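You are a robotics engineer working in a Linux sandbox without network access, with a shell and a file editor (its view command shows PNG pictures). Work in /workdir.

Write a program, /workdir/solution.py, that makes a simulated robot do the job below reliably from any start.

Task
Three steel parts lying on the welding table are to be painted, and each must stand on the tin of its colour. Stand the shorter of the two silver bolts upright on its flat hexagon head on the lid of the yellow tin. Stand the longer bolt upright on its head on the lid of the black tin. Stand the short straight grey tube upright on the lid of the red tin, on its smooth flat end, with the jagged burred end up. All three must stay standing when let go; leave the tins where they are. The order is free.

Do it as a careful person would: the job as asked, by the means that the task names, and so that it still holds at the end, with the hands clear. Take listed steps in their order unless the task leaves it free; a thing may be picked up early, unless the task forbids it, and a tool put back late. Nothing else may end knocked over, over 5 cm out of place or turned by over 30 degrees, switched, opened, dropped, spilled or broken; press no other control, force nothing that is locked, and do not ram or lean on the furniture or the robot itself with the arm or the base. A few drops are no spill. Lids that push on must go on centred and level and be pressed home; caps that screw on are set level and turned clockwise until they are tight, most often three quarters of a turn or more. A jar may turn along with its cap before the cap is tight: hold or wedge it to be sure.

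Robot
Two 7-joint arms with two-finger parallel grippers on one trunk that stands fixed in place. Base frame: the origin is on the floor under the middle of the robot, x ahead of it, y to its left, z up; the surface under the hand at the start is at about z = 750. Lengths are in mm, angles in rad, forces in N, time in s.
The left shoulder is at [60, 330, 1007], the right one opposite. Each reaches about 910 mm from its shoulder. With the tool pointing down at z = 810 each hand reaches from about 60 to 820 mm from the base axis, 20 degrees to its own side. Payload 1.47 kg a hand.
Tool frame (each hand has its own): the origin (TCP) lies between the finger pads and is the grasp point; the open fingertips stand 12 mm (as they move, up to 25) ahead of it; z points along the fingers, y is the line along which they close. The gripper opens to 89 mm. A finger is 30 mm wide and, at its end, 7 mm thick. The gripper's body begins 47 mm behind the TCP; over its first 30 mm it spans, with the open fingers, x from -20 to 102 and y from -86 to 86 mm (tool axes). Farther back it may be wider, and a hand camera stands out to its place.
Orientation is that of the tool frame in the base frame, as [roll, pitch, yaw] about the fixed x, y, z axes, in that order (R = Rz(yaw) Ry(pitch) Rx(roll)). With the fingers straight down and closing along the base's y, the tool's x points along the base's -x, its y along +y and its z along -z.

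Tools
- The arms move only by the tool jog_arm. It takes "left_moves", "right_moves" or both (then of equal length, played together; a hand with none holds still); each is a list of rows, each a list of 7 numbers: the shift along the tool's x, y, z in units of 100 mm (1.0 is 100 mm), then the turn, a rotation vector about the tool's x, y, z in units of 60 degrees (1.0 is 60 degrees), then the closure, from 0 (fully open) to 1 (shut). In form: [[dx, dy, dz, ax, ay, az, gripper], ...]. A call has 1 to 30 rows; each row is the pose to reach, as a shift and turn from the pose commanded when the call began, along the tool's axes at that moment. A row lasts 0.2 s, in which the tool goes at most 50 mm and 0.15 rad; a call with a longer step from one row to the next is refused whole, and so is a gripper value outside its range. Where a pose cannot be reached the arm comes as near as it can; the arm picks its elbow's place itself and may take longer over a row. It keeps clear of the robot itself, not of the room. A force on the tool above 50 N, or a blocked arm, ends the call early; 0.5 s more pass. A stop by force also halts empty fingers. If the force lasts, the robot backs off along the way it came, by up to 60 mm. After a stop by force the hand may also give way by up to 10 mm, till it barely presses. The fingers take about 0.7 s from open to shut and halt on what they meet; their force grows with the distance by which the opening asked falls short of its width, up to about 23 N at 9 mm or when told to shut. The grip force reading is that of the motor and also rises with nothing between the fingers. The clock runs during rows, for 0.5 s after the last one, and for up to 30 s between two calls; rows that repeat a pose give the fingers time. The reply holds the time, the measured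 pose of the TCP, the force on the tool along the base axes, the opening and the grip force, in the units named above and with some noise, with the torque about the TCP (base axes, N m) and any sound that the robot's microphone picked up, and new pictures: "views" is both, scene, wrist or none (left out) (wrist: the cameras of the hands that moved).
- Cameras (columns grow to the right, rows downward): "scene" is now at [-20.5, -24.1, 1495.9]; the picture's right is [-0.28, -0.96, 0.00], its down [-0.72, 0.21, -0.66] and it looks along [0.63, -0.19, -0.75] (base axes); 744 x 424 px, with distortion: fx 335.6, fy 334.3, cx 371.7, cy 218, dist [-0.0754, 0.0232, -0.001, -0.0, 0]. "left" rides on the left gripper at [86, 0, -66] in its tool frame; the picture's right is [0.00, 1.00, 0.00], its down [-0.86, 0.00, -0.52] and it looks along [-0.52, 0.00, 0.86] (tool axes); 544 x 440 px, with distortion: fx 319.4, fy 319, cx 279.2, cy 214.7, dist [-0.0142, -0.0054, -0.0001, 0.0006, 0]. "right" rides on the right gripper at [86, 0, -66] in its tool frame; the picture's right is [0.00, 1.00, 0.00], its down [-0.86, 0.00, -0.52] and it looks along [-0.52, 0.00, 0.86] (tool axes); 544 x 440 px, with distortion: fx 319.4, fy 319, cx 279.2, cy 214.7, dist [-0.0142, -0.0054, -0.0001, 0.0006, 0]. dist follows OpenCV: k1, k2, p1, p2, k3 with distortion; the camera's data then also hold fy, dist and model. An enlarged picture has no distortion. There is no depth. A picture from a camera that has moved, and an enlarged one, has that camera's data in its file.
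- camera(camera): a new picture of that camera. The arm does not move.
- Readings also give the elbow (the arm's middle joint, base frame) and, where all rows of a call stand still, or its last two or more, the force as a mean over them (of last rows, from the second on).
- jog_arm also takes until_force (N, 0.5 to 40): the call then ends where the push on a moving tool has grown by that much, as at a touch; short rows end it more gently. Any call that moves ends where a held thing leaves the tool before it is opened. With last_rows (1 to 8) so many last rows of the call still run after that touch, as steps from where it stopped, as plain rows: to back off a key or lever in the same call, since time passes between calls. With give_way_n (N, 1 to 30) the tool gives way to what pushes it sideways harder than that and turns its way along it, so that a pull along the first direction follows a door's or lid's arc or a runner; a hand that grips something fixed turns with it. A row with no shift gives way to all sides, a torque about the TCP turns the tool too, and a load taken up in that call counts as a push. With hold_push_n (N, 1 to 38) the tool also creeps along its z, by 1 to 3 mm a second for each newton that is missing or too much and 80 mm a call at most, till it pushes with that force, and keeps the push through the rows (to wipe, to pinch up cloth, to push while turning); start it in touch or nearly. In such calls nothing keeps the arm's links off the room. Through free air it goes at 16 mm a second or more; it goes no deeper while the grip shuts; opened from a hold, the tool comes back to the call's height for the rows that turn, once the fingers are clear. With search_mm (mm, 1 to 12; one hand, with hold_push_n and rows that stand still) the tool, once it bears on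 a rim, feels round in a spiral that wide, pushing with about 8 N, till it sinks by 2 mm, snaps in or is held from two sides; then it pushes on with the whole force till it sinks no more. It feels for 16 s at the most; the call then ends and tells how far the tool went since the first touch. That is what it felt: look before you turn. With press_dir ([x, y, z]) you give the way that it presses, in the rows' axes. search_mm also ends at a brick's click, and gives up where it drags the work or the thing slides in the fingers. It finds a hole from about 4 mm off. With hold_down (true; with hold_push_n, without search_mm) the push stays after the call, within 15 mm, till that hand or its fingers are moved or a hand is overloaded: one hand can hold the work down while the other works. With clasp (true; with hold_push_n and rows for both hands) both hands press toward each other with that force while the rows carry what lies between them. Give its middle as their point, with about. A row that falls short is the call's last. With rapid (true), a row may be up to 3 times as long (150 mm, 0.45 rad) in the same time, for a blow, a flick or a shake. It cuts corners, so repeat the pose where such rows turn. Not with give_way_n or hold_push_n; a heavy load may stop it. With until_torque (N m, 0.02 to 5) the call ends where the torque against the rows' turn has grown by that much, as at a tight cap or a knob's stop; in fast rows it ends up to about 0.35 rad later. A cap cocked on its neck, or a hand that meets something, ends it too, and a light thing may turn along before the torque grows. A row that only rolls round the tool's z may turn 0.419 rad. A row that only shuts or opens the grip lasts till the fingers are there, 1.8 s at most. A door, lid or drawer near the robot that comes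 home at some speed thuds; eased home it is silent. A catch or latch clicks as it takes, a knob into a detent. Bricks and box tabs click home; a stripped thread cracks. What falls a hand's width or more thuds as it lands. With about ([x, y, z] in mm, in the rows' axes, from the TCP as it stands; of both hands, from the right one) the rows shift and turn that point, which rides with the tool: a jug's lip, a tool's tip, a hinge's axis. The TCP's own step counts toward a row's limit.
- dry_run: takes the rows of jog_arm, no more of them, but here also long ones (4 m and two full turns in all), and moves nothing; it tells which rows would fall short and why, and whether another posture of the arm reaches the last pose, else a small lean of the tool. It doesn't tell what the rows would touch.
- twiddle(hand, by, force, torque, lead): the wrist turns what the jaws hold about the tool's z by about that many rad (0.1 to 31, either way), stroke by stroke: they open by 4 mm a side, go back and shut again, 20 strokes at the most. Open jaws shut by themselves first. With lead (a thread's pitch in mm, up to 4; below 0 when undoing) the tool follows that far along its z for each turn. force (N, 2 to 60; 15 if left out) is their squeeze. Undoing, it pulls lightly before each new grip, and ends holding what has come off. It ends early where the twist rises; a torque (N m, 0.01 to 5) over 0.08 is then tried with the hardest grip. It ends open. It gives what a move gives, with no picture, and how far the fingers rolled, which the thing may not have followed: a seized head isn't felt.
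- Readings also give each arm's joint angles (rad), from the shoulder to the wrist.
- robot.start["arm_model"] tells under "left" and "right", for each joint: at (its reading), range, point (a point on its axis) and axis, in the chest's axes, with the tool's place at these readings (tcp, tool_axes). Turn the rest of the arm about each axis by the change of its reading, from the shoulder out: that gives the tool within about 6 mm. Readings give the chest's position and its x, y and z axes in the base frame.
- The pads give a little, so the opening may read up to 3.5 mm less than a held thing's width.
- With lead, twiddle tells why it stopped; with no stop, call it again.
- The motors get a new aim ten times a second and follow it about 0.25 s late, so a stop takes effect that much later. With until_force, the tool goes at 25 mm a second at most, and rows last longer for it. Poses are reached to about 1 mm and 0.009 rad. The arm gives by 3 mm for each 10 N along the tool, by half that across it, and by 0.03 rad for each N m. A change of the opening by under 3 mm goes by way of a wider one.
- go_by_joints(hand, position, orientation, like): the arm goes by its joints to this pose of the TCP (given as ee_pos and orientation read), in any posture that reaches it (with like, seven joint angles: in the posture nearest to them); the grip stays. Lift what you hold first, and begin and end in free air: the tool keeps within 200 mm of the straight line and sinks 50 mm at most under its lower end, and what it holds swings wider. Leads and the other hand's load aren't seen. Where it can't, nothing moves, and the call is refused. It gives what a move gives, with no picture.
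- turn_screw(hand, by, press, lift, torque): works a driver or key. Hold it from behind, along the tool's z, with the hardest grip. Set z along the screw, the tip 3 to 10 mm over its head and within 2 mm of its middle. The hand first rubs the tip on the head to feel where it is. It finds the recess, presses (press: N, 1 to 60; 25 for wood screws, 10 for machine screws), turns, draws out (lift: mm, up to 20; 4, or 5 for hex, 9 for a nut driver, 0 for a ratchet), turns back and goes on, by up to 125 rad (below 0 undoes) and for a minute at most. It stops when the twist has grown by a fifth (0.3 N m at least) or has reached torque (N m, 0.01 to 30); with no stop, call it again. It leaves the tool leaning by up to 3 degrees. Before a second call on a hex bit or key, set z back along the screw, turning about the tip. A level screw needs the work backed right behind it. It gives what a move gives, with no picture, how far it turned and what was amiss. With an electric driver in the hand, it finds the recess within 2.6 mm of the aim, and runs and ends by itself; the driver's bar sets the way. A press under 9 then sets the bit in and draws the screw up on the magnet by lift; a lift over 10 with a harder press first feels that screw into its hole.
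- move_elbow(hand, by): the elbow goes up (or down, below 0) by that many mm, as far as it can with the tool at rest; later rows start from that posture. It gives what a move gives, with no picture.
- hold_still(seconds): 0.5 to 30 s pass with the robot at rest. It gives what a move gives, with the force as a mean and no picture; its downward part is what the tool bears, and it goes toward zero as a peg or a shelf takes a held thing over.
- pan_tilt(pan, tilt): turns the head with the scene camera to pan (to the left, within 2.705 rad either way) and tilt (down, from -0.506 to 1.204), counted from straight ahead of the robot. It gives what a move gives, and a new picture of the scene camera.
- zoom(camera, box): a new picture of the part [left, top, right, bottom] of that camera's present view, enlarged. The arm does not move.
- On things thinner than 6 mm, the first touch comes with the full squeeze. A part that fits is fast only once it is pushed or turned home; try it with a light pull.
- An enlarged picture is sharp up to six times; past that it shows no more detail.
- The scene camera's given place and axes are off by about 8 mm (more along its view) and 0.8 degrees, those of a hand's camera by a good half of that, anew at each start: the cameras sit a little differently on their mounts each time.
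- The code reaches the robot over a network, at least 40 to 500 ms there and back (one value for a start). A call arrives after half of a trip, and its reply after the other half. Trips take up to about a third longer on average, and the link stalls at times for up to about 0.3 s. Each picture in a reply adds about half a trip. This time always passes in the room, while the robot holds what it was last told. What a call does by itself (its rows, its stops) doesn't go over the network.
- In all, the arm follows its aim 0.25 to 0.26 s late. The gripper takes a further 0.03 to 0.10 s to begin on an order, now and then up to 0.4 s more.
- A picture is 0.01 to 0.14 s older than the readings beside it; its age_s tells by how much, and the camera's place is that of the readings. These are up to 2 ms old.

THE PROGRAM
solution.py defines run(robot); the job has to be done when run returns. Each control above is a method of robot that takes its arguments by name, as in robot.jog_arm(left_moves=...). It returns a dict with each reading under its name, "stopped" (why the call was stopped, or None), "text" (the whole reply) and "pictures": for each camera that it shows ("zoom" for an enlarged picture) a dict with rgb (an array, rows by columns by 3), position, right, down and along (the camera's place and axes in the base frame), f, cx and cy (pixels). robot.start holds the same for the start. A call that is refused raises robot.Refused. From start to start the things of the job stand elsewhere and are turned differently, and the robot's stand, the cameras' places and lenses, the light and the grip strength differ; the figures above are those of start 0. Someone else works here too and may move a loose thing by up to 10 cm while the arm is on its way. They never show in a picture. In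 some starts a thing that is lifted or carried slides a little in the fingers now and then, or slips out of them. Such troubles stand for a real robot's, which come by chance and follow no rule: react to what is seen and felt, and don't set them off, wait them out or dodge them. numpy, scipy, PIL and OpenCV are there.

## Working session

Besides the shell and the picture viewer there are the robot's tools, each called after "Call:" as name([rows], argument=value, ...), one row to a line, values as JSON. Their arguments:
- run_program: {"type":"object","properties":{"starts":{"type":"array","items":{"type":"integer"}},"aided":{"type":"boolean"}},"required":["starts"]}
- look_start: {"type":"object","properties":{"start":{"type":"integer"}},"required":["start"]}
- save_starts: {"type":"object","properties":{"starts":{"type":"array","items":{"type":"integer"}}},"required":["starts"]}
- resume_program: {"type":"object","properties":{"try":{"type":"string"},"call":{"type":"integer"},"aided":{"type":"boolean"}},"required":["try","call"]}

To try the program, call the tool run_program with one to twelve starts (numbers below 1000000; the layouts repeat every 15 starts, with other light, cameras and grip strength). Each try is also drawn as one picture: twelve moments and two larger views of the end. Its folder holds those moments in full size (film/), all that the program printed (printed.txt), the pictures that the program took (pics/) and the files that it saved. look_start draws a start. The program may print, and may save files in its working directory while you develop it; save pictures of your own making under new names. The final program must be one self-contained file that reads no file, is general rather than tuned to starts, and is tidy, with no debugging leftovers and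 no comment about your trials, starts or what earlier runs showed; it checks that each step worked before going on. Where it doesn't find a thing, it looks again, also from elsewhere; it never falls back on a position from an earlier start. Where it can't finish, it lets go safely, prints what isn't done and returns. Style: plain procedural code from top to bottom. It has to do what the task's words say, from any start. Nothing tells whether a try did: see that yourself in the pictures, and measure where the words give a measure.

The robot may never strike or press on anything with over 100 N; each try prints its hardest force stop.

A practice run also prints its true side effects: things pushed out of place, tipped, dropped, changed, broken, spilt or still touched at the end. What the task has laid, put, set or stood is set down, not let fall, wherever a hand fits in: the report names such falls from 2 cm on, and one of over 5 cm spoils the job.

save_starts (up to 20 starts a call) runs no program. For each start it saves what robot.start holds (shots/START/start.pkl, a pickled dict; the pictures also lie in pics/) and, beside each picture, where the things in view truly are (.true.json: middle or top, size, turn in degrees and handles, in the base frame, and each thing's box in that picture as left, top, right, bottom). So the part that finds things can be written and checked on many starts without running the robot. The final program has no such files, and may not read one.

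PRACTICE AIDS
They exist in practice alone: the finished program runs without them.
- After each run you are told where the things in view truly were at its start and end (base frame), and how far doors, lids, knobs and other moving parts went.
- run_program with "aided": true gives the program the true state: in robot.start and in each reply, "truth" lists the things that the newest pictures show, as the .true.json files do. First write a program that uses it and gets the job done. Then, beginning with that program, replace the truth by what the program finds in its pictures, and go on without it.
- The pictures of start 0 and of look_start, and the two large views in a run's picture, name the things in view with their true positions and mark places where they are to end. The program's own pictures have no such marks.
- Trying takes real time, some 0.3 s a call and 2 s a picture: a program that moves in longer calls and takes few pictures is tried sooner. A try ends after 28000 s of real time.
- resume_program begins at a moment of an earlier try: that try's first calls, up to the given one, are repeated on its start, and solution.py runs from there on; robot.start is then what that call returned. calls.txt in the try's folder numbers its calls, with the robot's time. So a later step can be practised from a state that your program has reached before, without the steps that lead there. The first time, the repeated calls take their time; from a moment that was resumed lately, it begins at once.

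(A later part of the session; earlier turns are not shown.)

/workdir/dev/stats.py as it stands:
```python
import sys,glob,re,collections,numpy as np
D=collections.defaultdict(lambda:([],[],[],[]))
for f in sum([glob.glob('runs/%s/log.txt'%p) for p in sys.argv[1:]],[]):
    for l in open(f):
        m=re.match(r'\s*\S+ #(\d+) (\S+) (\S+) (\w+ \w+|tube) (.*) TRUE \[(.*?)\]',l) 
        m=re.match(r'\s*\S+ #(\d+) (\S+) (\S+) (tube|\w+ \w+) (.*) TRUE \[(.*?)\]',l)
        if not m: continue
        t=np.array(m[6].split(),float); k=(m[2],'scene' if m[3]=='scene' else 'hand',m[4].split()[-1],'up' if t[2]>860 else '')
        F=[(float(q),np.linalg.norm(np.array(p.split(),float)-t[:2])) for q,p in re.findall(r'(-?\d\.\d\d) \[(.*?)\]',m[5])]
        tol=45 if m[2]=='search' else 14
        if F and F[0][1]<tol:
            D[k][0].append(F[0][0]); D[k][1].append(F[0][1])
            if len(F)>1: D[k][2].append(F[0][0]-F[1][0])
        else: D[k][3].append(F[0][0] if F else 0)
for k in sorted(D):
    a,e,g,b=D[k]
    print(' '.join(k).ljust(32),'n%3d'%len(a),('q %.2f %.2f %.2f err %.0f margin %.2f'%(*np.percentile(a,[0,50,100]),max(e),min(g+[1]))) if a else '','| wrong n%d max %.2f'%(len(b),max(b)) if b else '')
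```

Call:
run_program(starts=[0,1,2,3,5,6,9,12], aided=true)

```text
start 0: the program ran to its end; ended at 358 s after 212 calls; force stops 0; side effects: none; picture: runs/006_start0/film.png
truly, at the start (base frame, mm): 40 mm hex bolt middle [554.0, -140.0, 759.0], turned -90.0 degrees; yellow enamel tin middle [862.0, -101.0, 800.0], turned 73.0 degrees; 55 mm hex bolt middle [562.0, 0.0, 759.0], turned -90.0 degrees; black enamel tin middle [681.0, -37.0, 800.0], turned -67.0 degrees; tube stub middle [465.0, 180.0, 767.0], turned -90.0 degrees; primer tin middle [765.0, 207.0, 800.0], turned 167.0 degrees
truly, at the end (base frame, mm): 40 mm hex bolt middle [861.0, -102.0, 874.0], turned -106.0 degrees; yellow enamel tin middle [862.0, -101.0, 800.0], turned 73.0 degrees; 55 mm hex bolt middle [682.0, -38.0, 882.0], turned -54.0 degrees; black enamel tin middle [681.0, -37.0, 800.0], turned -67.0 degrees; tube stub middle [764.0, 205.0, 905.0], turned 135.0 degrees; primer tin middle [765.0, 207.0, 800.0], turned 167.0 degrees
truly, parts that move: locking pliers lever turns from 0 (shut) to 30 (open) degrees: 0 at the start, 0 to 0 on the way, 0 at the end; locking pliers lever turns from 0 (shut) to 30 (open) degrees: 0 at the start, 0 to 0 on the way, 0 at the end; locking pliers lever turns from 0 (shut) to 30 (open) degrees: 0 at the start, 0 to 0 on the way, 0 at the end
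clock 353 real 731 {'PLAN': 7, 'LOST': 2, 'FAILED': 0, 'REFUSED': 0}

start 1: the program ran to its end; ended at 204 s after 138 calls; force stops 0; side effects: none; picture: runs/006_start1/film.png
truly, at the start (base frame, mm): 40 mm hex bolt middle [454.0, -140.0, 759.0], turned -90.0 degrees; yellow enamel tin middle [678.0, -150.0, 800.0], turned 145.0 degrees; 55 mm hex bolt middle [462.0, 0.0, 759.0], turned -90.0 degrees; black enamel tin middle [844.0, -49.0, 800.0], turned 116.0 degrees; tube stub middle [365.0, 180.0, 767.0], turned -90.0 degrees; primer tin middle [546.0, 194.0, 800.0], turned 110.0 degrees; tube handle middle [633.0, -386.0, 764.0], turned -148.0 degrees
truly, at the end (base frame, mm): 40 mm hex bolt middle [678.0, -151.0, 874.0], turned -158.0 degrees; yellow enamel tin middle [678.0, -150.0, 800.0], turned 145.0 degrees; 55 mm hex bolt middle [844.0, -48.0, 882.0], turned -96.0 degrees; black enamel tin middle [844.0, -49.0, 800.0], turned 116.0 degrees; tube stub middle [544.0, 195.0, 905.0], turned -144.0 degrees; primer tin middle [546.0, 194.0, 800.0], turned 110.0 degrees; tube handle middle [633.0, -386.0, 764.0], turned -148.0 degrees
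truly, parts that move: locking pliers lever turns from 0 (shut) to 30 (open) degrees: 0 at the start, 0 to 0 on the way, 0 at the end; locking pliers lever turns from 0 (shut) to 30 (open) degrees: 0 at the start, 0 to 0 on the way, 0 at the end; locking pliers lever turns from 0 (shut) to 30 (open) degrees: 0 at the start, 0 to 0 on the way, 0 at the end; locking pliers lever turns from 0 (shut) to 30 (open) degrees: 0 at the start, 0 to 0 on the way, 0 at the end
clock 201 real 459 {'PLAN': 4, 'LOST': 1, 'FAILED': 0, 'REFUSED': 0}

start 2: the program ran to its end; ended at 235 s after 156 calls; force stops 0; side effects: none; picture: runs/006_start2/film.png
truly, at the start (base frame, mm): 40 mm hex bolt middle [554.0, -140.0, 759.0], turned -90.0 degrees; yellow enamel tin middle [848.0, -90.0, 800.0], turned -109.0 degrees; 55 mm hex bolt middle [562.0, 0.0, 759.0], turned -90.0 degrees; black enamel tin middle [706.0, 33.0, 800.0], turned 8.0 degrees; tube stub middle [465.0, 180.0, 767.0], turned -90.0 degrees; primer tin middle [658.0, 318.0, 800.0], turned 17.0 degrees
truly, at the end (base frame, mm): 40 mm hex bolt middle [847.0, -89.0, 874.0], turned -94.0 degrees; yellow enamel tin middle [848.0, -90.0, 800.0], turned -109.0 degrees; 55 mm hex bolt middle [704.0, 34.0, 882.0], turned -127.0 degrees; black enamel tin middle [706.0, 33.0, 800.0], turned 8.0 degrees; tube stub middle [656.0, 316.0, 905.0], turned 144.0 degrees; primer tin middle [658.0, 318.0, 800.0], turned 17.0 degrees
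truly, parts that move: locking pliers lever turns from 0 (shut) to 30 (open) degrees: 0 at the start, 0 to 0 on the way, 0 at the end
clock 232 real 511 {'PLAN': 5, 'LOST': 0, 'FAILED': 0, 'REFUSED': 0}

start 3: the program ran to its end; ended at 490 s after 321 calls; force stops 0; side effects: none; picture: runs/006_start3/film.png
truly, at the start (base frame, mm): 40 mm hex bolt middle [554.0, -190.0, 759.0], turned -90.0 degrees; yellow enamel tin middle [667.0, -69.0, 800.0], turned 92.0 degrees; 55 mm hex bolt middle [562.0, -50.0, 759.0], turned -90.0 degrees; black enamel tin middle [868.0, 100.0, 800.0], turned -35.0 degrees; tube stub middle [465.0, 130.0, 767.0], turned -90.0 degrees; primer tin middle [616.0, 164.0, 800.0], turned -68.0 degrees
truly, at the end (base frame, mm): 40 mm hex bolt middle [669.0, -70.0, 874.0], turned -150.0 degrees; yellow enamel tin middle [667.0, -69.0, 800.0], turned 92.0 degrees; 55 mm hex bolt middle [871.0, 102.0, 882.0], turned -35.0 degrees; black enamel tin middle [868.0, 100.0, 800.0], turned -35.0 degrees; tube stub middle [616.0, 164.0, 905.0], turned 40.0 degrees; primer tin middle [616.0, 164.0, 800.0], turned -68.0 degrees
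truly, parts that move: locking pliers lever turns from 0 (shut) to 30 (open) degrees: 0 at the start, 0 to 0 on the way, 0 at the end; locking pliers lever turns from 0 (shut) to 30 (open) degrees: 0 at the start, 0 to 0 on the way, 0 at the end; locking pliers lever turns from 0 (shut) to 30 (open) degrees: 0 at the start, 0 to 0 on the way, 0 at the end; tube tote handle turns from 0 (shut) to 95 (open) degrees: 0 at the start, 0 to 0 on the way, 0 at the end; locking pliers lever turns from 0 (shut) to 30 (open) degrees: 0 at the start, 0 to 0 on the way, 0 at the end; locking pliers lever turns from 0 (shut) to 30 (open) degrees: 0 at the start, 0 to 0 on the way, 0 at the end
clock 486 real 934 {'PLAN': 12, 'LOST': 6, 'FAILED': 1, 'REFUSED': 0}

start 5: the program ran to its end; ended at 270 s after 159 calls; force stops 0; side effects: none; picture: runs/006_start5/film.png
truly, at the start (base frame, mm): 40 mm hex bolt middle [554.0, -140.0, 759.0], turned -90.0 degrees; yellow enamel tin middle [790.0, -134.0, 800.0], turned 37.0 degrees; 55 mm hex bolt middle [562.0, 0.0, 759.0], turned -90.0 degrees; black enamel tin middle [620.0, 171.0, 800.0], turned -46.0 degrees; tube stub middle [465.0, 180.0, 767.0], turned -90.0 degrees; primer tin middle [749.0, 147.0, 800.0], turned 165.0 degrees
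truly, at the end (base frame, mm): 40 mm hex bolt middle [790.0, -133.0, 874.0], turned -134.0 degrees; yellow enamel tin middle [790.0, -134.0, 800.0], turned 37.0 degrees; 55 mm hex bolt middle [618.0, 171.0, 882.0], turned -77.0 degrees; black enamel tin middle [620.0, 171.0, 800.0], turned -46.0 degrees; tube stub middle [747.0, 145.0, 905.0], turned 176.0 degrees; primer tin middle [749.0, 147.0, 800.0], turned 165.0 degrees
truly, parts that move: locking pliers lever turns from 0 (shut) to 30 (open) degrees: 0 at the start, 0 to 0 on the way, 0 at the end; locking pliers lever turns from 0 (shut) to 30 (open) degrees: 0 at the start, 0 to 0 on the way, 0 at the end; locking pliers lever turns from 0 (shut) to 30 (open) degrees: 0 at the start, 0 to 0 on the way, 0 at the end
clock 266 real 566 {'PLAN': 5, 'LOST': 0, 'FAILED': 0, 'REFUSED': 0}

start 6: the program ran to its end; ended at 269 s after 161 calls; force stops 0; side effects: none; picture: runs/006_start6/film.png
truly, at the start (base frame, mm): 40 mm hex bolt middle [554.0, -190.0, 759.0], turned -90.0 degrees; yellow enamel tin middle [697.0, -152.0, 800.0], turned -17.0 degrees; 55 mm hex bolt middle [562.0, -50.0, 759.0], turned -90.0 degrees; black enamel tin middle [839.0, -59.0, 800.0], turned -50.0 degrees; tube stub middle [465.0, 130.0, 767.0], turned -90.0 degrees; primer tin middle [662.0, 387.0, 800.0], turned 76.0 degrees
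truly, at the end (base frame, mm): 40 mm hex bolt middle [694.0, -153.0, 874.0], turned -85.0 degrees; yellow enamel tin middle [697.0, -152.0, 800.0], turned -17.0 degrees; 55 mm hex bolt middle [839.0, -60.0, 882.0], turned -94.0 degrees; black enamel tin middle [839.0, -59.0, 800.0], turned -50.0 degrees; tube stub middle [660.0, 388.0, 905.0], turned 64.0 degrees; primer tin middle [662.0, 387.0, 800.0], turned 76.0 degrees
truly, parts that move: locking pliers lever turns from 0 (shut) to 30 (open) degrees: 0 at the start, 0 to 0 on the way, 0 at the end; locking pliers lever turns from 0 (shut) to 30 (open) degrees: 0 at the start, 0 to 0 on the way, 0 at the end; locking pliers lever turns from 0 (shut) to 30 (open) degrees: 0 at the start, 0 to 0 on the way, 0 at the end; locking pliers lever turns from 0 (shut) to 30 (open) degrees: 0 at the start, 0 to 0 on the way, 0 at the end; tube tote handle turns from 0 (shut) to 95 (open) degrees: 0 at the start, 0 to 0 on the way, 0 at the end; locking pliers lever turns from 0 (shut) to 30 (open) degrees: 0 at the start, 0 to 0 on the way, 0 at the end
clock 264 real 580 {'PLAN': 5, 'LOST': 0, 'FAILED': 0, 'REFUSED': 0}

start 9: the program ran to its end; ended at 466 s after 256 calls; force stops 0; side effects: none; picture: runs/006_start9/film.png
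truly, at the start (base frame, mm): 40 mm hex bolt middle [454.0, -140.0, 759.0], turned -90.0 degrees; yellow enamel tin middle [816.0, -127.0, 800.0], turned 145.0 degrees; 55 mm hex bolt middle [462.0, 0.0, 759.0], turned -90.0 degrees; black enamel tin middle [551.0, -133.0, 800.0], turned 33.0 degrees; tube stub middle [365.0, 180.0, 767.0], turned -90.0 degrees; primer tin middle [512.0, 128.0, 800.0], turned 173.0 degrees; tube handle middle [633.0, -386.0, 764.0], turned -148.0 degrees
truly, at the end (base frame, mm): 40 mm hex bolt middle [821.0, -129.0, 874.0], turned 1.0 degrees; yellow enamel tin middle [816.0, -127.0, 800.0], turned 145.0 degrees; 55 mm hex bolt middle [551.0, -135.0, 882.0], turned -95.0 degrees; black enamel tin middle [551.0, -133.0, 800.0], turned 33.0 degrees; tube stub middle [512.0, 128.0, 905.0], turned -133.0 degrees; primer tin middle [512.0, 128.0, 800.0], turned 173.0 degrees; tube handle middle [633.0, -386.0, 764.0], turned -148.0 degrees
truly, parts that move: locking pliers lever turns from 0 (shut) to 30 (open) degrees: 0 at the start, 0 to 0 on the way, 0 at the end
clock 460 real 858 {'PLAN': 9, 'LOST': 4, 'FAILED': 0, 'REFUSED': 0}

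start 12: the program ran to its end; ended at 207 s after 140 calls; force stops 0; side effects: none; picture: runs/006_start12/film.png
truly, at the start (base frame, mm): 40 mm hex bolt middle [404.0, -90.0, 759.0], turned -90.0 degrees; yellow enamel tin middle [613.0, -114.0, 800.0], turned 60.0 degrees; 55 mm hex bolt middle [412.0, 50.0, 759.0], turned -90.0 degrees; black enamel tin middle [780.0, -53.0, 800.0], turned 11.0 degrees; tube stub middle [315.0, 230.0, 767.0], turned -90.0 degrees; primer tin middle [647.0, 279.0, 800.0], turned 92.0 degrees; tube handle middle [583.0, -336.0, 764.0], turned -148.0 degrees
truly, at the end (base frame, mm): 40 mm hex bolt middle [614.0, -113.0, 874.0], turned -46.0 degrees; yellow enamel tin middle [613.0, -114.0, 800.0], turned 60.0 degrees; 55 mm hex bolt middle [781.0, -52.0, 882.0], turned -118.0 degrees; black enamel tin middle [780.0, -53.0, 800.0], turned 11.0 degrees; tube stub middle [645.0, 279.0, 905.0], turned -176.0 degrees; primer tin middle [647.0, 279.0, 800.0], turned 92.0 degrees; tube handle middle [583.0, -336.0, 764.0], turned -148.0 degrees; clevis arm middle [452.0, -705.0, 777.0], turned -86.0 degrees
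truly, parts that move: locking pliers lever turns from 0 (shut) to 30 (open) degrees: 0 at the start, 0 to 0 on the way, 0 at the end; locking pliers lever turns from 0 (shut) to 30 (open) degrees: 0 at the start, 0 to 0 on the way, 0 at the end; locking pliers lever turns from 0 (shut) to 30 (open) degrees: 0 at the start, 0 to 0 on the way, 0 at the end; locking pliers lever turns from 0 (shut) to 30 (open) degrees: 0 at the start, 0 to 0 on the way, 0 at the end
clock 204 real 471 {'PLAN': 4, 'LOST': 1, 'FAILED': 0, 'REFUSED': 0}
```

```bash
cd /workdir; python3 dev/stats.py '006*'; grep -h -E "held |FAILED|refused|calibrate.* 0\.[0-5]" runs/006_start*/log.txt | cut -c8-80 | paste - - - ; grep -h bears runs/006*/log.txt | awk '{printf "%s ",$5}'; echo; grep -h route runs/006*/log.txt | awk '$3<24'; sed -n 7,12p /tmp/top.txt; wc -l /tmp/mc.txt; grep -E "NONE|NO ROUTE|okFalse" /tmp/mc.txt | cut -c1-120
```

```text
inspect hand bolt                n 26 q 0.55 0.65 0.69 err 3 margin 0.16 
inspect hand tin                 n 24 q 0.59 0.69 0.79 err 5 margin 0.55 
inspect hand tube                n 13 q 0.63 0.68 0.75 err 4 margin 0.22 
is_still_there scene bolt        n 37 q 0.56 0.66 0.74 err 7 margin 0.18 
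is_still_there scene bolt up     n 55 q 0.52 0.62 0.70 err 10 margin 0.16 
is_still_there scene tin         n153 q 0.54 0.71 0.85 err 7 margin 0.43 
is_still_there scene tube        n 34 q 0.65 0.70 0.73 err 5 margin 0.26 
is_still_there scene tube up     n 13 q 0.57 0.63 0.67 err 5 margin 0.04 
refit15 hand tin                 n 23 q 0.21 0.38 0.46 err 6 margin 0.00 | wrong n1 max 0.42
refit16 hand tin                 n 24 q 0.21 0.41 0.58 err 4 margin 0.06 
refit18 hand bolt                n 38 q 0.47 0.62 0.70 err 3 margin 0.11 
refit18 hand tube                n 13 q 0.33 0.65 0.70 err 12 margin 0.02 
refit8 hand bolt                 n 38 q 0.33 0.58 0.67 err 5 margin 0.04 
refit8 hand tube                 n 11 q 0.32 0.38 0.46 err 1 margin 0.01 | wrong n2 max 0.38
search scene bolt                n 27 q 0.29 0.54 0.67 err 12 margin 0.02 | wrong n2 max 0.13
search scene tin                 n 26 q 0.14 0.65 0.80 err 40 margin 0.38 | wrong n37 max 0.26
search scene tube                n 12 q 0.57 0.63 0.68 err 4 margin 0.19 | wrong n6 max 0.36
   . r jog 24 [565.6, -148.1, 919.0] miss 189.4 2.649 gap 0.0 18.6 F [0.2	   . r jog 24 [777.5, -124.2, 998.9] miss 24.8 0.201 gap 0.2 17.0 F [0.7,	held short bolt [0.3 0.3 1. ] tilt 1
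held tube [ 1.3 -0.2 -3.6] tilt 0	held long bolt [1.2 0.3 0.1] tilt 1	held long bolt [ 0.7  0.2 -0.2] tilt 1
held short bolt [ 0.3 -0.9  1. ] tilt 0	   . r jog 24 [351.2, 179.5, 839.6] miss 240.0 2.080 gap 0.0 19.8 F [0.7,	held tube [-0.2  1.8 -0.5] tilt 0
held long bolt [ 0.6 -0.6  0.9] tilt 1	   . l jog 7 [371.6, 168.2, 818.9] miss 0.9 0.004 gap 0.0 16.6 F [0.0, 0.	held tube [-0.1  0.6 -0.4] tilt 0
held short bolt [1.2 0.2 1.7] tilt 3	calibrate right [ 3.2  0.2 -4.1] 0.6	held short bolt [1.1 0.1 1.8] tilt 1
held long bolt [ 1.1 -0.2  1.5] tilt 1	held tube [ 0.6  0.6 -1.3] tilt 0	calibrate right [-7.1  4.4 18.7] 0.57
calibrate left [ 0.2 -1.  -1. ] 0.64	   . l jog 24 [515.4, -31.2, 920.2] miss 357.8 2.250 gap 0.0 22.2 F [1.3,	   . l jog 24 [511.7, 44.7, 901.5] miss 328.3 2.288 gap 0.1 22.9 F [0.1, 
held long bolt [1.5 0.7 0.6] tilt 3	   . r jog 6 [567.3, -192.3, 817.5] miss 8.0 0.616 gap 0.0 20.5 F [0.1, -	   . r jog 5 [567.4, -202.9, 899.5] miss 1.2 0.002 gap 0.0 22.4 F [-0.8, 
held short bolt [ 0.  -0.2  1.6] tilt 1	TAKE FAILED	   . l jog 7 [451.9, 132.1, 926.9] miss 12.9 0.007 gap 0.0 23.2 F [-0.2, 
held tube [-0.2 -4.8 -1.8] tilt 1	held short bolt [ 1.1 -0.6  0.8] tilt 0	held tube [ 1.1  0.8 -0.1] tilt 0
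held long bolt [0.8 0.7 1. ] tilt 0	held long bolt [ 0.4 -0.2  2.5] tilt 1	held short bolt [ 0.3 -0.5  2.6] tilt 0
held tube [ 0.9 -1.   0. ] tilt 0	calibrate right [-0.2  0.5  1.4] 0.68	calibrate left [ 2.2  0.  -6.6] 0.57
calibrate left [ 1.3  0.5 -5.5] 0.71	   . l jog 15 [404.5, -76.2, 819.5] miss 7.0 0.345 gap 0.0 21.5 F [-0.1, 	   . r jog 6 [397.4, -76.2, 918.7] miss 2.5 0.000 gap 0.1 21.7 F [0.8, -0
held short bolt [ 1.  -0.2  0.6] tilt 4	   . r jog 12 [464.1, -1.0, 819.6] miss 61.0 1.357 gap 0.1 19.8 F [-0.4, 	held long bolt [-0.2 -0.5  0.4] tilt 1
   . r jog 7 [353.4, 178.1, 909.2] miss 30.4 0.014 gap 0.2 20.6 F [0.3, 0	held tube [-0.4 -1.6  0.1] tilt 1	
2.3 -0.4 3.6 2.0 -0.2 0.2 -0.5 0.5 -0.9 0.4 -1.1 2.6 -1.3 1.8 -1.5 1.3 1.1 0.4 2.1 -1.1 1.8 1.9 -1.2 0.2 2.4 -0.9 2.1 -2.6 1.5 -2.1 -0.0 0.5 -0.1 1.3 -0.5 -0.1 
  PID USER      PR  NI    VIRT    RES    SHR S  %CPU  %MEM     TIME+ COMMAND
 2421 agent     20   0  581580 202016  52404 R  97.0   5.0   0:16.92 python3.13
 2401 agent     20   0  390356  85648  45820 R  87.3   2.1   3:06.73 python3.13
    1 root      10 -10   75400  20748  10008 S   4.9   0.5   0:26.37 process_a+
    2 root      20   0       0      0      0 S   0.0   0.0   0:00.00 kthreadd
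    3 root      20   0       0      0      0 S   0.0   0.0   0:00.00 pool_work+
150 /tmp/mc.txt
7 long bolt yellow tin [864. -34.] at 100 head -11 rel 249 gap 2 NONE
2 long bolt black tin [756. -34.] at 307 head 94 rel 147 gap 11 NONE
7 long bolt black tin [740. 109.] at 315 head 99 rel 143 gap 5 NONE
0 long bolt black tin [749.  -1.] at 28 head 77 rel 49 gap 6 NONE
3 long bolt black tin [840.  26.] at 250 head 111 rel 222 gap 10 NONE
2 long bolt red tin [721. 307.] at 350 head -91 rel 280 gap 10 NONE
6 short bolt yellow tin [691. -89.] at 95 head 35 rel 300 gap 1 NONE
6 tube red tin [758. 410.] at 13 rel 5 gap 1 lay w34 c 2.2 NO ROUTE 2s
1 tube yellow tin [ 766. -169.] at 348 head -60 rel 312 gap 7 NONE
13 short bolt yellow tin [ 820. -190.] at 293 head 98 rel 165 gap 7 NONE
10 tube red tin [826. 134.] at 61 head 14 rel 313 gap 3 NONE
14 tube red tin [823. 202.] at 357 head -48 rel 316 gap 6 NONE
4 short bolt yellow tin [ 932. -105.] at 57 head 151 rel 94 gap 12 NONE
0 tube yellow tin [914. -11.] at 60 head 57 rel 357 gap 7 NONE
9 short bolt yellow tin [ 872. -126.] at 1 head -101 rel 258 gap 4 NONE
11 short bolt yellow tin [ 869. -140.] at 346 head -103 rel 271 gap 9 NONE
10 long bolt black tin [687.  92.] at 35 head 164 rel 129 gap 5 NONE
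13 tube red tin [769. -17.] at 280 head -46 rel 34 gap 10 NONE
13 long bolt yellow tin [ 758. -186.] at 243 head 9 rel 126 gap 10 NONE
1 long bolt black tin [ 862. -124.] at 284 head 81 rel 158 gap 3 NONE
1 long bolt black tin [ 892. -100.] at 313 head -179 rel 228 gap 4 NONE
9 short bolt yellow tin [ 861. -185.] at 308 head 1 rel 53 gap 7 NONE
8 short bolt yellow tin [744. -84.] at 106 head 130 rel 24 gap 10 NONE
5 short bolt black tin [695. 106.] at 319 head -24 rel 17 gap 10 NONE
1 tube black tin [787. -22.] at 155 head -125 rel 80 gap 2 NONE
14 short bolt red tin [710. 274.] at 107 rel 313 gap 3 lay w14 c 9.5 NO ROUTE 2s
4 short bolt yellow tin [ 944. -212.] at 310 head -104 rel 306 gap 5 NONE
6 long bolt black tin [757. -82.] at 196 head -151 rel 14 gap 9 NONE
11 short bolt yellow tin [749. -82.] at 144 head -27 rel 188 gap 6 NONE
1 tube black tin [ 893. -128.] at 302 head -11 rel 48 gap 9 NONE
13 long bolt black tin [ 702. -138.] at 39 head 91 rel 52 gap 10 NONE
12 tube red tin [671. 343.] at 69 head 6 rel 296 gap 2 NONE
14 long bolt red tin [809. 199.] at 354 head -28 rel 338 gap 2 NONE
6 short bolt black tin [886.  -5.] at 49 head -173 rel 138 gap 7 NONE
3 short bolt yellow tin [690.  -6.] at 70 head -152 rel 138 gap 3 NONE
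5 tube red tin [834.  85.] at 324 head -36 rel 0 gap 7 NONE
7 short bolt red tin [709. 239.] at 314 head 7 rel 53 gap 7 NONE
6 long bolt black tin [892. -50.] at 9 head 107 rel 97 gap 4 NONE
9 short bolt red tin [439. 199.] at 136 head -85 rel 139 gap 3 NONE
13 tube yellow tin [722. -97.] at 160 head 55 rel 254 gap 10 NONE
13 tube red tin [811.  24.] at 313 head -172 rel 235 gap 11 NONE
5 tube red tin [809. 180.] at 29 head 145 rel 116 gap 2 NONE
11 short bolt yellow tin [760. -66.] at 129 head -14 rel 216 gap 6 NONE
3 long bolt black tin [932. 146.] at 36 head -147 rel 177 gap 4 NONE
10 short bolt yellow tin [647. -88.] at 135 head -114 rel 111 gap 9 NONE
6 short bolt yellow tin [ 763. -161.] at 353 head 67 rel 75 gap 10 NONE
10 tube red tin [866.  47.] at 351 head 43 rel 52 gap 5 NONE
10 short bolt yellow tin [ 739. -185.] at 312 rel 354 gap 4 lay w14 c 5.3 NO ROUTE 2s
4 short bolt yellow tin [ 967. -128.] at 23 head -22 rel 315 gap 7 NONE
4 long bolt black tin [778. 125.] at 252 head -57 rel 52 gap 11 NONE
2 short bolt yellow tin [814. -16.] at 115 head 79 rel 324 gap 12 NONE
7 long bolt black tin [737. 231.] at 53 head 74 rel 21 gap 9 NONE
1 long bolt black tin [904.  -0.] at 39 head -170 rel 151 gap 4 NONE
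0 long bolt yellow tin [790. -73.] at 158 head -6 rel 195 gap 1 NONE
7 long bolt black tin [757. 120.] at 330 head -64 rel 326 gap 7 NONE
10 tube red tin [860.  55.] at 356 head -64 rel 299 gap 6 NONE
12 short bolt black tin [858. -55.] at 359 head 27 rel 28 gap 8 NONE
0 long bolt black tin [701.  38.] at 75 rel 344 gap 1 lay w14 c 6.6 NO ROUTE 3s
3 short bolt yellow tin [727. -96.] at 336 head -158 rel 226 gap 3 NONE
5 short bolt red tin [793. 190.] at 44 head 147 rel 103 gap 10 NONE
14 long bolt black tin [907. -55.] at 348 head 164 rel 176 gap 2 NONE
2 long bolt black tin [750.  -8.] at 317 head -162 rel 241 gap 3 NONE
10 tube red tin [885.  63.] at 2 head 148 rel 147 gap 4 NONE
3 long bolt yellow tin [725. -34.] at 31 head 168 rel 137 gap 0 NONE
9 short bolt yellow tin [ 848. -175.] at 304 head -160 rel 257 gap 6 NONE
2 short bolt yellow tin [816. -17.] at 113 head 91 rel 337 gap 9 NONE
10 tube red tin [733. 120.] at 131 head 1 rel 230 gap 1 NONE
1 long bolt black tin [872. -99.] at 299 head 40 rel 101 gap 6 NONE
6 short bolt red tin [733. 411.] at 19 rel 319 gap 6 lay w14 c 11.4 NO ROUTE 3s
13 tube red tin [793.  -2.] at 295 head -21 rel 44 gap 11 NONE
14 tube red tin [836. 230.] at 12 rel 4 gap 9 lay w34 c 13.0 NO ROUTE 2s
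5 tube red tin [801. 186.] at 36 head -51 rel 273 gap 5 NONE
11 short bolt yellow tin [ 878. -166.] at 329 head -3 rel 28 gap 10 NONE
```

View /workdir/runs/006_start3/film.png

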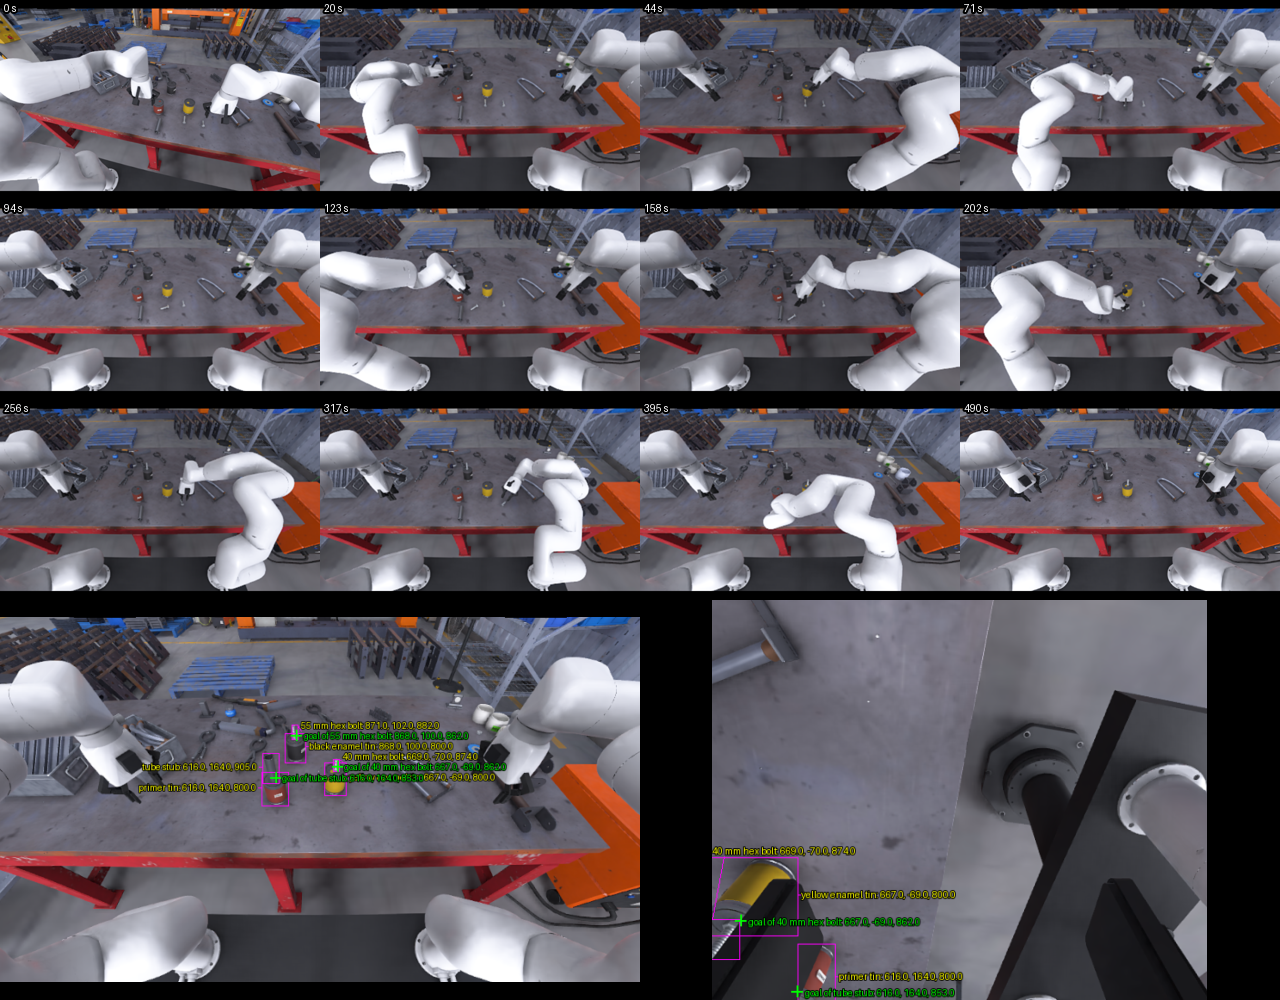

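```bash
cd /workdir; ls; wc -l dev/*.py; cat dev/build.py; cat dev/a_head.py
```

```text
dev
old
pics
runs
shots
solution.py
start0
  255 dev/a_head.py
  136 dev/aided.py
  150 dev/b_motion.py
   23 dev/base.py
    9 dev/build.py
  329 dev/c_vision.py
   21 dev/common.py
  114 dev/d_plan.py
  165 dev/e_look.py
  163 dev/f_main.py
   14 dev/mont.py
   10 dev/show.py
   17 dev/stats.py
   16 dev/t_cal.py
   21 dev/t_fing.py
   11 dev/t_fit.py
   14 dev/t_lid.py
   18 dev/t_mc.py
   22 dev/t_more.py
   36 dev/t_plan.py
    5 dev/t_wide.py
   50 dev/z_dev.py
 1599 total
import sys,re
s=''.join(open('dev/%s.py'%n).read() for n in ('a_head','b_motion','d_plan','c_vision','e_look','f_main'))
if sys.argv[1]=='final':
    s=''.join(l for l in s.splitlines(True) if '# DEV' not in l)
else:
    s+=open('dev/z_dev.py').read()
    for extra in sys.argv[2:]: s+=open('dev/%s.py'%extra).read()
compile(s,'solution.py','exec')
open('solution.py','w').write(s); print(s.count('\n'),'lines')
"""Stand two bolts and a tube upright on the lids of their paint tins."""
import itertools
from collections import Counter

import cv2
import numpy as np
from scipy.spatial.transform import Rotation

HANDS = ("left", "right")
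UP = np.array([0.0, 0.0, 1.0])
DEG = np.pi / 180

TABLE_Z = 750.0
TIN_RADIUS = 43.0
TIN_HEIGHT = 100.0
LID_Z = TABLE_Z + TIN_HEIGHT
HEAD_HEIGHT = 9.0
THREAD_TURNS = 10
FULL_GAP = 89.0
FINGER_HALF_WIDTH = 15.0
CAMERA_PLACE = np.array([86.0, 0.0, -66.0])
CAMERA_TILT = 31.2 * DEG

TINS = ("yellow tin", "black tin", "red tin")

# A thing's own frame has its origin in the middle of the face it is to stand on, z along
# its axis, and x upward while it lies. rest: height of that origin while it lies; dip: how
# far its axis then slopes down; holds: places along the axis where it can be gripped, each
# with its width there, the first being the one for standing it up.
PARTS = {
    "short bolt": dict(tin="yellow tin", length=49.0, radius=12.0, rest=10.9, dip=5 * DEG,
                       holds=[(35.5, 14.0), (4.5, 22.5)]),
    "long bolt": dict(tin="black tin", length=64.0, radius=12.0, rest=10.9, dip=4 * DEG,
                      holds=[(38.5, 14.0), (4.5, 22.5), (56.0, 14.0)]),
    "tube": dict(tin="red tin", length=110.0, radius=18.0, rest=17.0, dip=0.0,
                 holds=[(62.0, 34.0), (20.0, 34.0), (88.0, 34.0)]),
}

# Qualities of an outline's fit at which a thing is worth a closer look, and is taken as seen.
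LIKELY, SURE = 0.27, 0.42
ATTEMPTS_PER_PART = 24


# ---------------------------------------------------------------- geometry

def unit(v):
    return v / np.maximum(np.linalg.norm(v, axis=-1, keepdims=True), 1e-9)


def grid(*axes):
    """All combinations of the given values, one to a row."""
    return np.stack(np.meshgrid(*axes, indexing="ij"), -1).reshape(-1, len(axes))


def make_pose(position, yaw=0.0, pitch=0.0):
    """4 x 4 poses, turned by pitch about y and then by yaw about z; arguments may be stacked."""
    position = np.asarray(position, float)
    yaw, pitch, _ = np.broadcast_arrays(yaw, pitch, position[..., 0])
    cy, sy, cp, sp = np.cos(yaw), np.sin(yaw), np.cos(pitch), np.sin(pitch)
    pose = np.zeros(yaw.shape + (4, 4))
    pose[..., :3, 0] = np.stack([cy * cp, sy * cp, -sp], -1)
    pose[..., :2, 1] = np.stack([-sy, cy], -1)
    pose[..., :3, 2] = np.stack([cy * sp, sy * sp, cp], -1)
    pose[..., :3, 3] = position
    pose[..., 3, 3] = 1.0
    return pose


def shifted(pose, by):
    pose = pose.copy()
    pose[..., :3, 3] += by
    return pose


def apply(pose, points):
    """Points of a pose's own frame in the outer frame."""
    return points @ np.swapaxes(pose[..., :3, :3], -1, -2) + pose[..., None, :3, 3]


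def lying_pose(name, middle, heading, floor=TABLE_Z):
    """Pose of a part that lies with its middle over a point and its top end toward heading."""
    part = PARTS[name]
    middle = np.asarray(middle, float)
    height = np.full(middle.shape[:-1] + (1,), floor + part["rest"])
    pose = make_pose(np.concatenate([middle, height], -1), heading, np.pi / 2 + part["dip"])
    pose[..., :2, 3] -= pose[..., :2, 2] * part["length"] / 2
    return pose @ make_pose([0, 0, 0], np.pi)


def middle_of(name, pose):
    length = TIN_HEIGHT if name in TINS else PARTS[name]["length"]
    return pose[:3, 3] + pose[:3, 2] * length / 2


def heading_of(pose):
    return np.arctan2(pose[1, 2], pose[0, 2])


def is_upright(pose):
    return pose[2, 2] > 0.9


def floor_of(pose):
    return LID_Z if pose[2, 3] > LID_Z - 20 else TABLE_Z


def mismatch(name, pose, other):
    """How far apart two poses of a thing put its foot or its middle."""
    return np.linalg.norm([pose[:3, 3] - other[:3, 3], middle_of(name, pose) - middle_of(name, other)], axis=1).max()


def fingertip_reach(gap):
    """How far the fingertips stand ahead of the TCP; they swing forward on 55 mm links."""
    return np.sqrt(55.0 ** 2 - (gap / 2 - 9.0) ** 2) - 30.0


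def side_grip(name, hold, lean, room, flipped=False):
    """A grip across a part: the tool's pose in the part's frame, the width held and the opening.

    The fingers lean toward the part's foot, and their lower corner just clears the surface on
    which it lies. The hand camera is on the side of the foot, or of the top end if flipped.
    """
    place, width = hold
    depth = PARTS[name]["rest"] - (place + 5) * np.tan(PARTS[name]["dip"])
    tip = [FINGER_HALF_WIDTH * abs(np.sin(lean)) - depth, 0.0, place - FINGER_HALF_WIDTH * np.sin(lean)]
    pose = make_pose(tip, np.pi, np.pi / 2 + lean) @ make_pose([0, 0, -fingertip_reach(width)], np.pi * flipped)
    return dict(pose=pose, width=width, opening=width + room)


def end_grip(name, lean, flipped):
    """Like side_grip, but on the two ends of a bolt, with the fingers leaning to one side of it."""
    length = PARTS[name]["length"]
    depth = PARTS[name]["rest"] - (length + 7) * np.tan(PARTS[name]["dip"])
    tip = [FINGER_HALF_WIDTH * abs(np.sin(lean)) - depth, -FINGER_HALF_WIDTH * np.sin(lean), length / 2]
    roll = np.pi / 2 + np.pi * flipped
    pose = make_pose(tip, np.pi + lean, np.pi / 2) @ make_pose([0, 0, -fingertip_reach(length)], roll)
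    return dict(pose=pose, width=length, opening=length + 14)


# ---------------------------------------------------------------- arm model

def read_arm(start, hand):
    """The arm's joint axes and tool pose in the base frame, at the start's joint readings."""
    model = start["arm_model"][hand]
    chest = np.eye(4)
    chest[:3, :3], chest[:3, 3] = np.transpose(start["chest axes"]), start["chest position"]
    tool = np.eye(4)
    tool[:3, :3], tool[:3, 3] = np.transpose(model["tool_axes"]), model["tcp"]
    return dict(at=np.array(model["at"]), limits=np.array(model["range"]).T, tool=chest @ tool,
                points=apply(chest, np.array(model["point"])),
                axes=unit(np.array(model["axis"]) @ chest[:3, :3].T))


def forward(arm, joints):
    """Tool poses, joint points and joint axes for rows of joint angles."""
    chain = np.tile(np.eye(4), (len(joints), 1, 1))
    step = chain.copy()
    points, axes = [], []
    for point, axis, angles in zip(arm["points"], arm["axes"], (joints - arm["at"]).T):
        points.append(chain[:, :3, :3] @ point + chain[:, :3, 3])
        axes.append(chain[:, :3, :3] @ axis)
        step[:, :3, :3] = Rotation.from_rotvec(angles[:, None] * axis).as_matrix()
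        step[:, :3, 3] = point - step[:, :3, :3] @ point
        chain = chain @ step
    return chain @ arm["tool"], np.stack(points, 1), np.stack(axes, 1)


def settle(arm, goals, joints, free_roll=False):
    """Damped least squares toward the goals, with the elbow up and the joints off their limits."""
    low, high = arm["limits"] + [[0.12], [-0.12]]
    if free_roll:
        low[6], high[6] = -20.0, 20.0
    for turn in range(24):
        tool, points, axes = forward(arm, joints)
        twist = Rotation.from_matrix(goals[:, :3, :3] @ tool[:, :3, :3].transpose(0, 2, 1))
        error = np.c_[(goals[:, :3, 3] - tool[:, :3, 3]) / 300, twist.as_rotvec()]
        columns = np.concatenate([np.cross(axes, tool[:, None, :3, 3] - points) / 300, axes], 2)
        jacobian = columns.transpose(0, 2, 1)
        columns = columns * np.where((low < joints) & (joints < high), 1.0, 0.02)[..., None]
        wish = 0.5 * (np.clip(joints, low + 0.2, high - 0.2) - joints)
        wish[:, 2] -= 0.3 * joints[:, 2]
        wish *= turn < 19
        rest = error[..., None] - jacobian @ wish[..., None]
        step = wish + (columns @ np.linalg.solve(jacobian @ columns + 0.002 * np.eye(6), rest))[..., 0]
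        step /= np.maximum(1.0, np.abs(step).max(1, keepdims=True) / 0.4)
        joints = np.clip(joints + step, low, high)
    return joints, np.linalg.norm(error, axis=1) < 0.006


def inverse(arm, goals, seeds=None):
    """Joint angles for stacked tool poses, and whether each is reached short of full stretch."""
    if seeds is None:
        seeds = np.tile(arm["at"] * [1, 0, 0, 0.75, 0, 1, 0], (len(goals), 1))
        wrists = goals[:, :3, 3] - 200 * goals[:, :3, 2] - arm["points"][0]
        now = forward(arm, seeds)[0][:, :3, 3] - arm["points"][0]
        swing = np.arctan2(wrists[:, 1], wrists[:, 0]) - np.arctan2(now[:, 1], now[:, 0])
        seeds[:, 0] += swing * arm["axes"][0, 2]
        tool, _, axes = forward(arm, seeds)
        have, want = tool[:, :3, 1], goals[:, :3, 1]
        seeds[:, 6] = np.arctan2((np.cross(have, want) * axes[:, 6]).sum(1), (have * want).sum(1))
        seeds = settle(arm, goals, seeds, free_roll=True)[0]
        seeds[:, 6] = (seeds[:, 6] + np.pi) % (2 * np.pi) - np.pi
    joints, reached = settle(arm, goals, seeds)
    points = forward(arm, joints)[1]
    links = np.linalg.norm(np.diff(arm["points"][[0, 3, 5]], axis=0), axis=1).sum()
    return joints, reached & (np.linalg.norm(points[:, 5] - points[:, 0], axis=1) < links - 8)


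def hand_spheres(gap):
    """Spheres (x, y, z, radius) in the tool frame that cover the hand; the fingers come first."""
    tip, y = fingertip_reach(gap), gap / 2
    half = np.array([[-8, y + 3, tip - 7, 9], [8, y + 3, tip - 7, 9], [0, y + 4, tip - 24, 16],
                     [0, y + 9, tip - 45, 18], [0, y + 18, tip - 65, 21], [0, y / 2 + 45, -70, 22],
                     [0, 25, -72, 32], [0, 20, -105, 40]])
    middle = [[0, 0, -145, 46], [0, 0, -190, 48], [0, 0, -240, 52], [88, 0, -74, 25], [62, 0, -105, 16]]
    return np.vstack([np.stack([half, half * [1, -1, 1, 1]], 1).reshape(-1, 4), middle])


def part_spheres(name):
    part = PARTS[name]
    heights = np.linspace(part["radius"] / 2, part["length"] - part["radius"] / 2, 4)
    return np.c_[heights[:, None] * UP, np.full(4, part["radius"] + 2)]


def obstacles(world, without=None):
    """Upright cylinders (x, y, radius, top) round the robot's shoulders and neck, the tins and the parts."""
    shoulders = np.array([arm["points"][0] for arm in world["arms"].values()])
    posts = [[x, y, 100.0, z + 80] for x, y, z in shoulders] + [[-60.0, 0.0, 60.0, 1600.0]]
    for name, pose in world["poses"].items():
        if name in TINS and name != without:
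            posts.append([*pose[:2, 3], TIN_RADIUS, LID_Z])
        elif name != without:
            spheres = part_spheres(name)
            for (x, y, z), radius in zip(apply(pose, spheres[:, :3]), spheres[:, 3]):
                posts.append([x, y, radius + 12 * is_upright(pose), z + radius])
    return np.array(posts)


def gap_to_posts(centres, radii, posts):
    """Least distance from each row of spheres to the upright cylinders."""
    aside = np.linalg.norm(centres[..., None, :2] - posts[:, :2], axis=-1) - posts[:, 2]
    above = centres[..., None, 2] - posts[:, 3]
    distance = np.hypot(np.maximum(aside, 0), np.maximum(above, 0)) - radii[:, None]
    return distance.min((-1, -2), initial=500.0)


def clearance(tools, points, gap, posts):
    """Least distance from hand and forearm to the cylinders and, the fingers apart, to the table."""
    spheres = hand_spheres(gap)
    shares = np.linspace(0, 1, 7)[:, None]
    forearm = points[:, None, 5] * (1 - shares) + points[:, None, 3] * shares
    centres = np.concatenate([apply(tools, spheres[:, :3]), forearm], 1)
    radii = np.r_[spheres[:, 3], np.linspace(55, 75, 7)]
    over_table = (centres[:, 10:, 2] - radii[10:]).min(1) - TABLE_Z
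    return np.minimum(gap_to_posts(centres, radii, posts), over_table)
```

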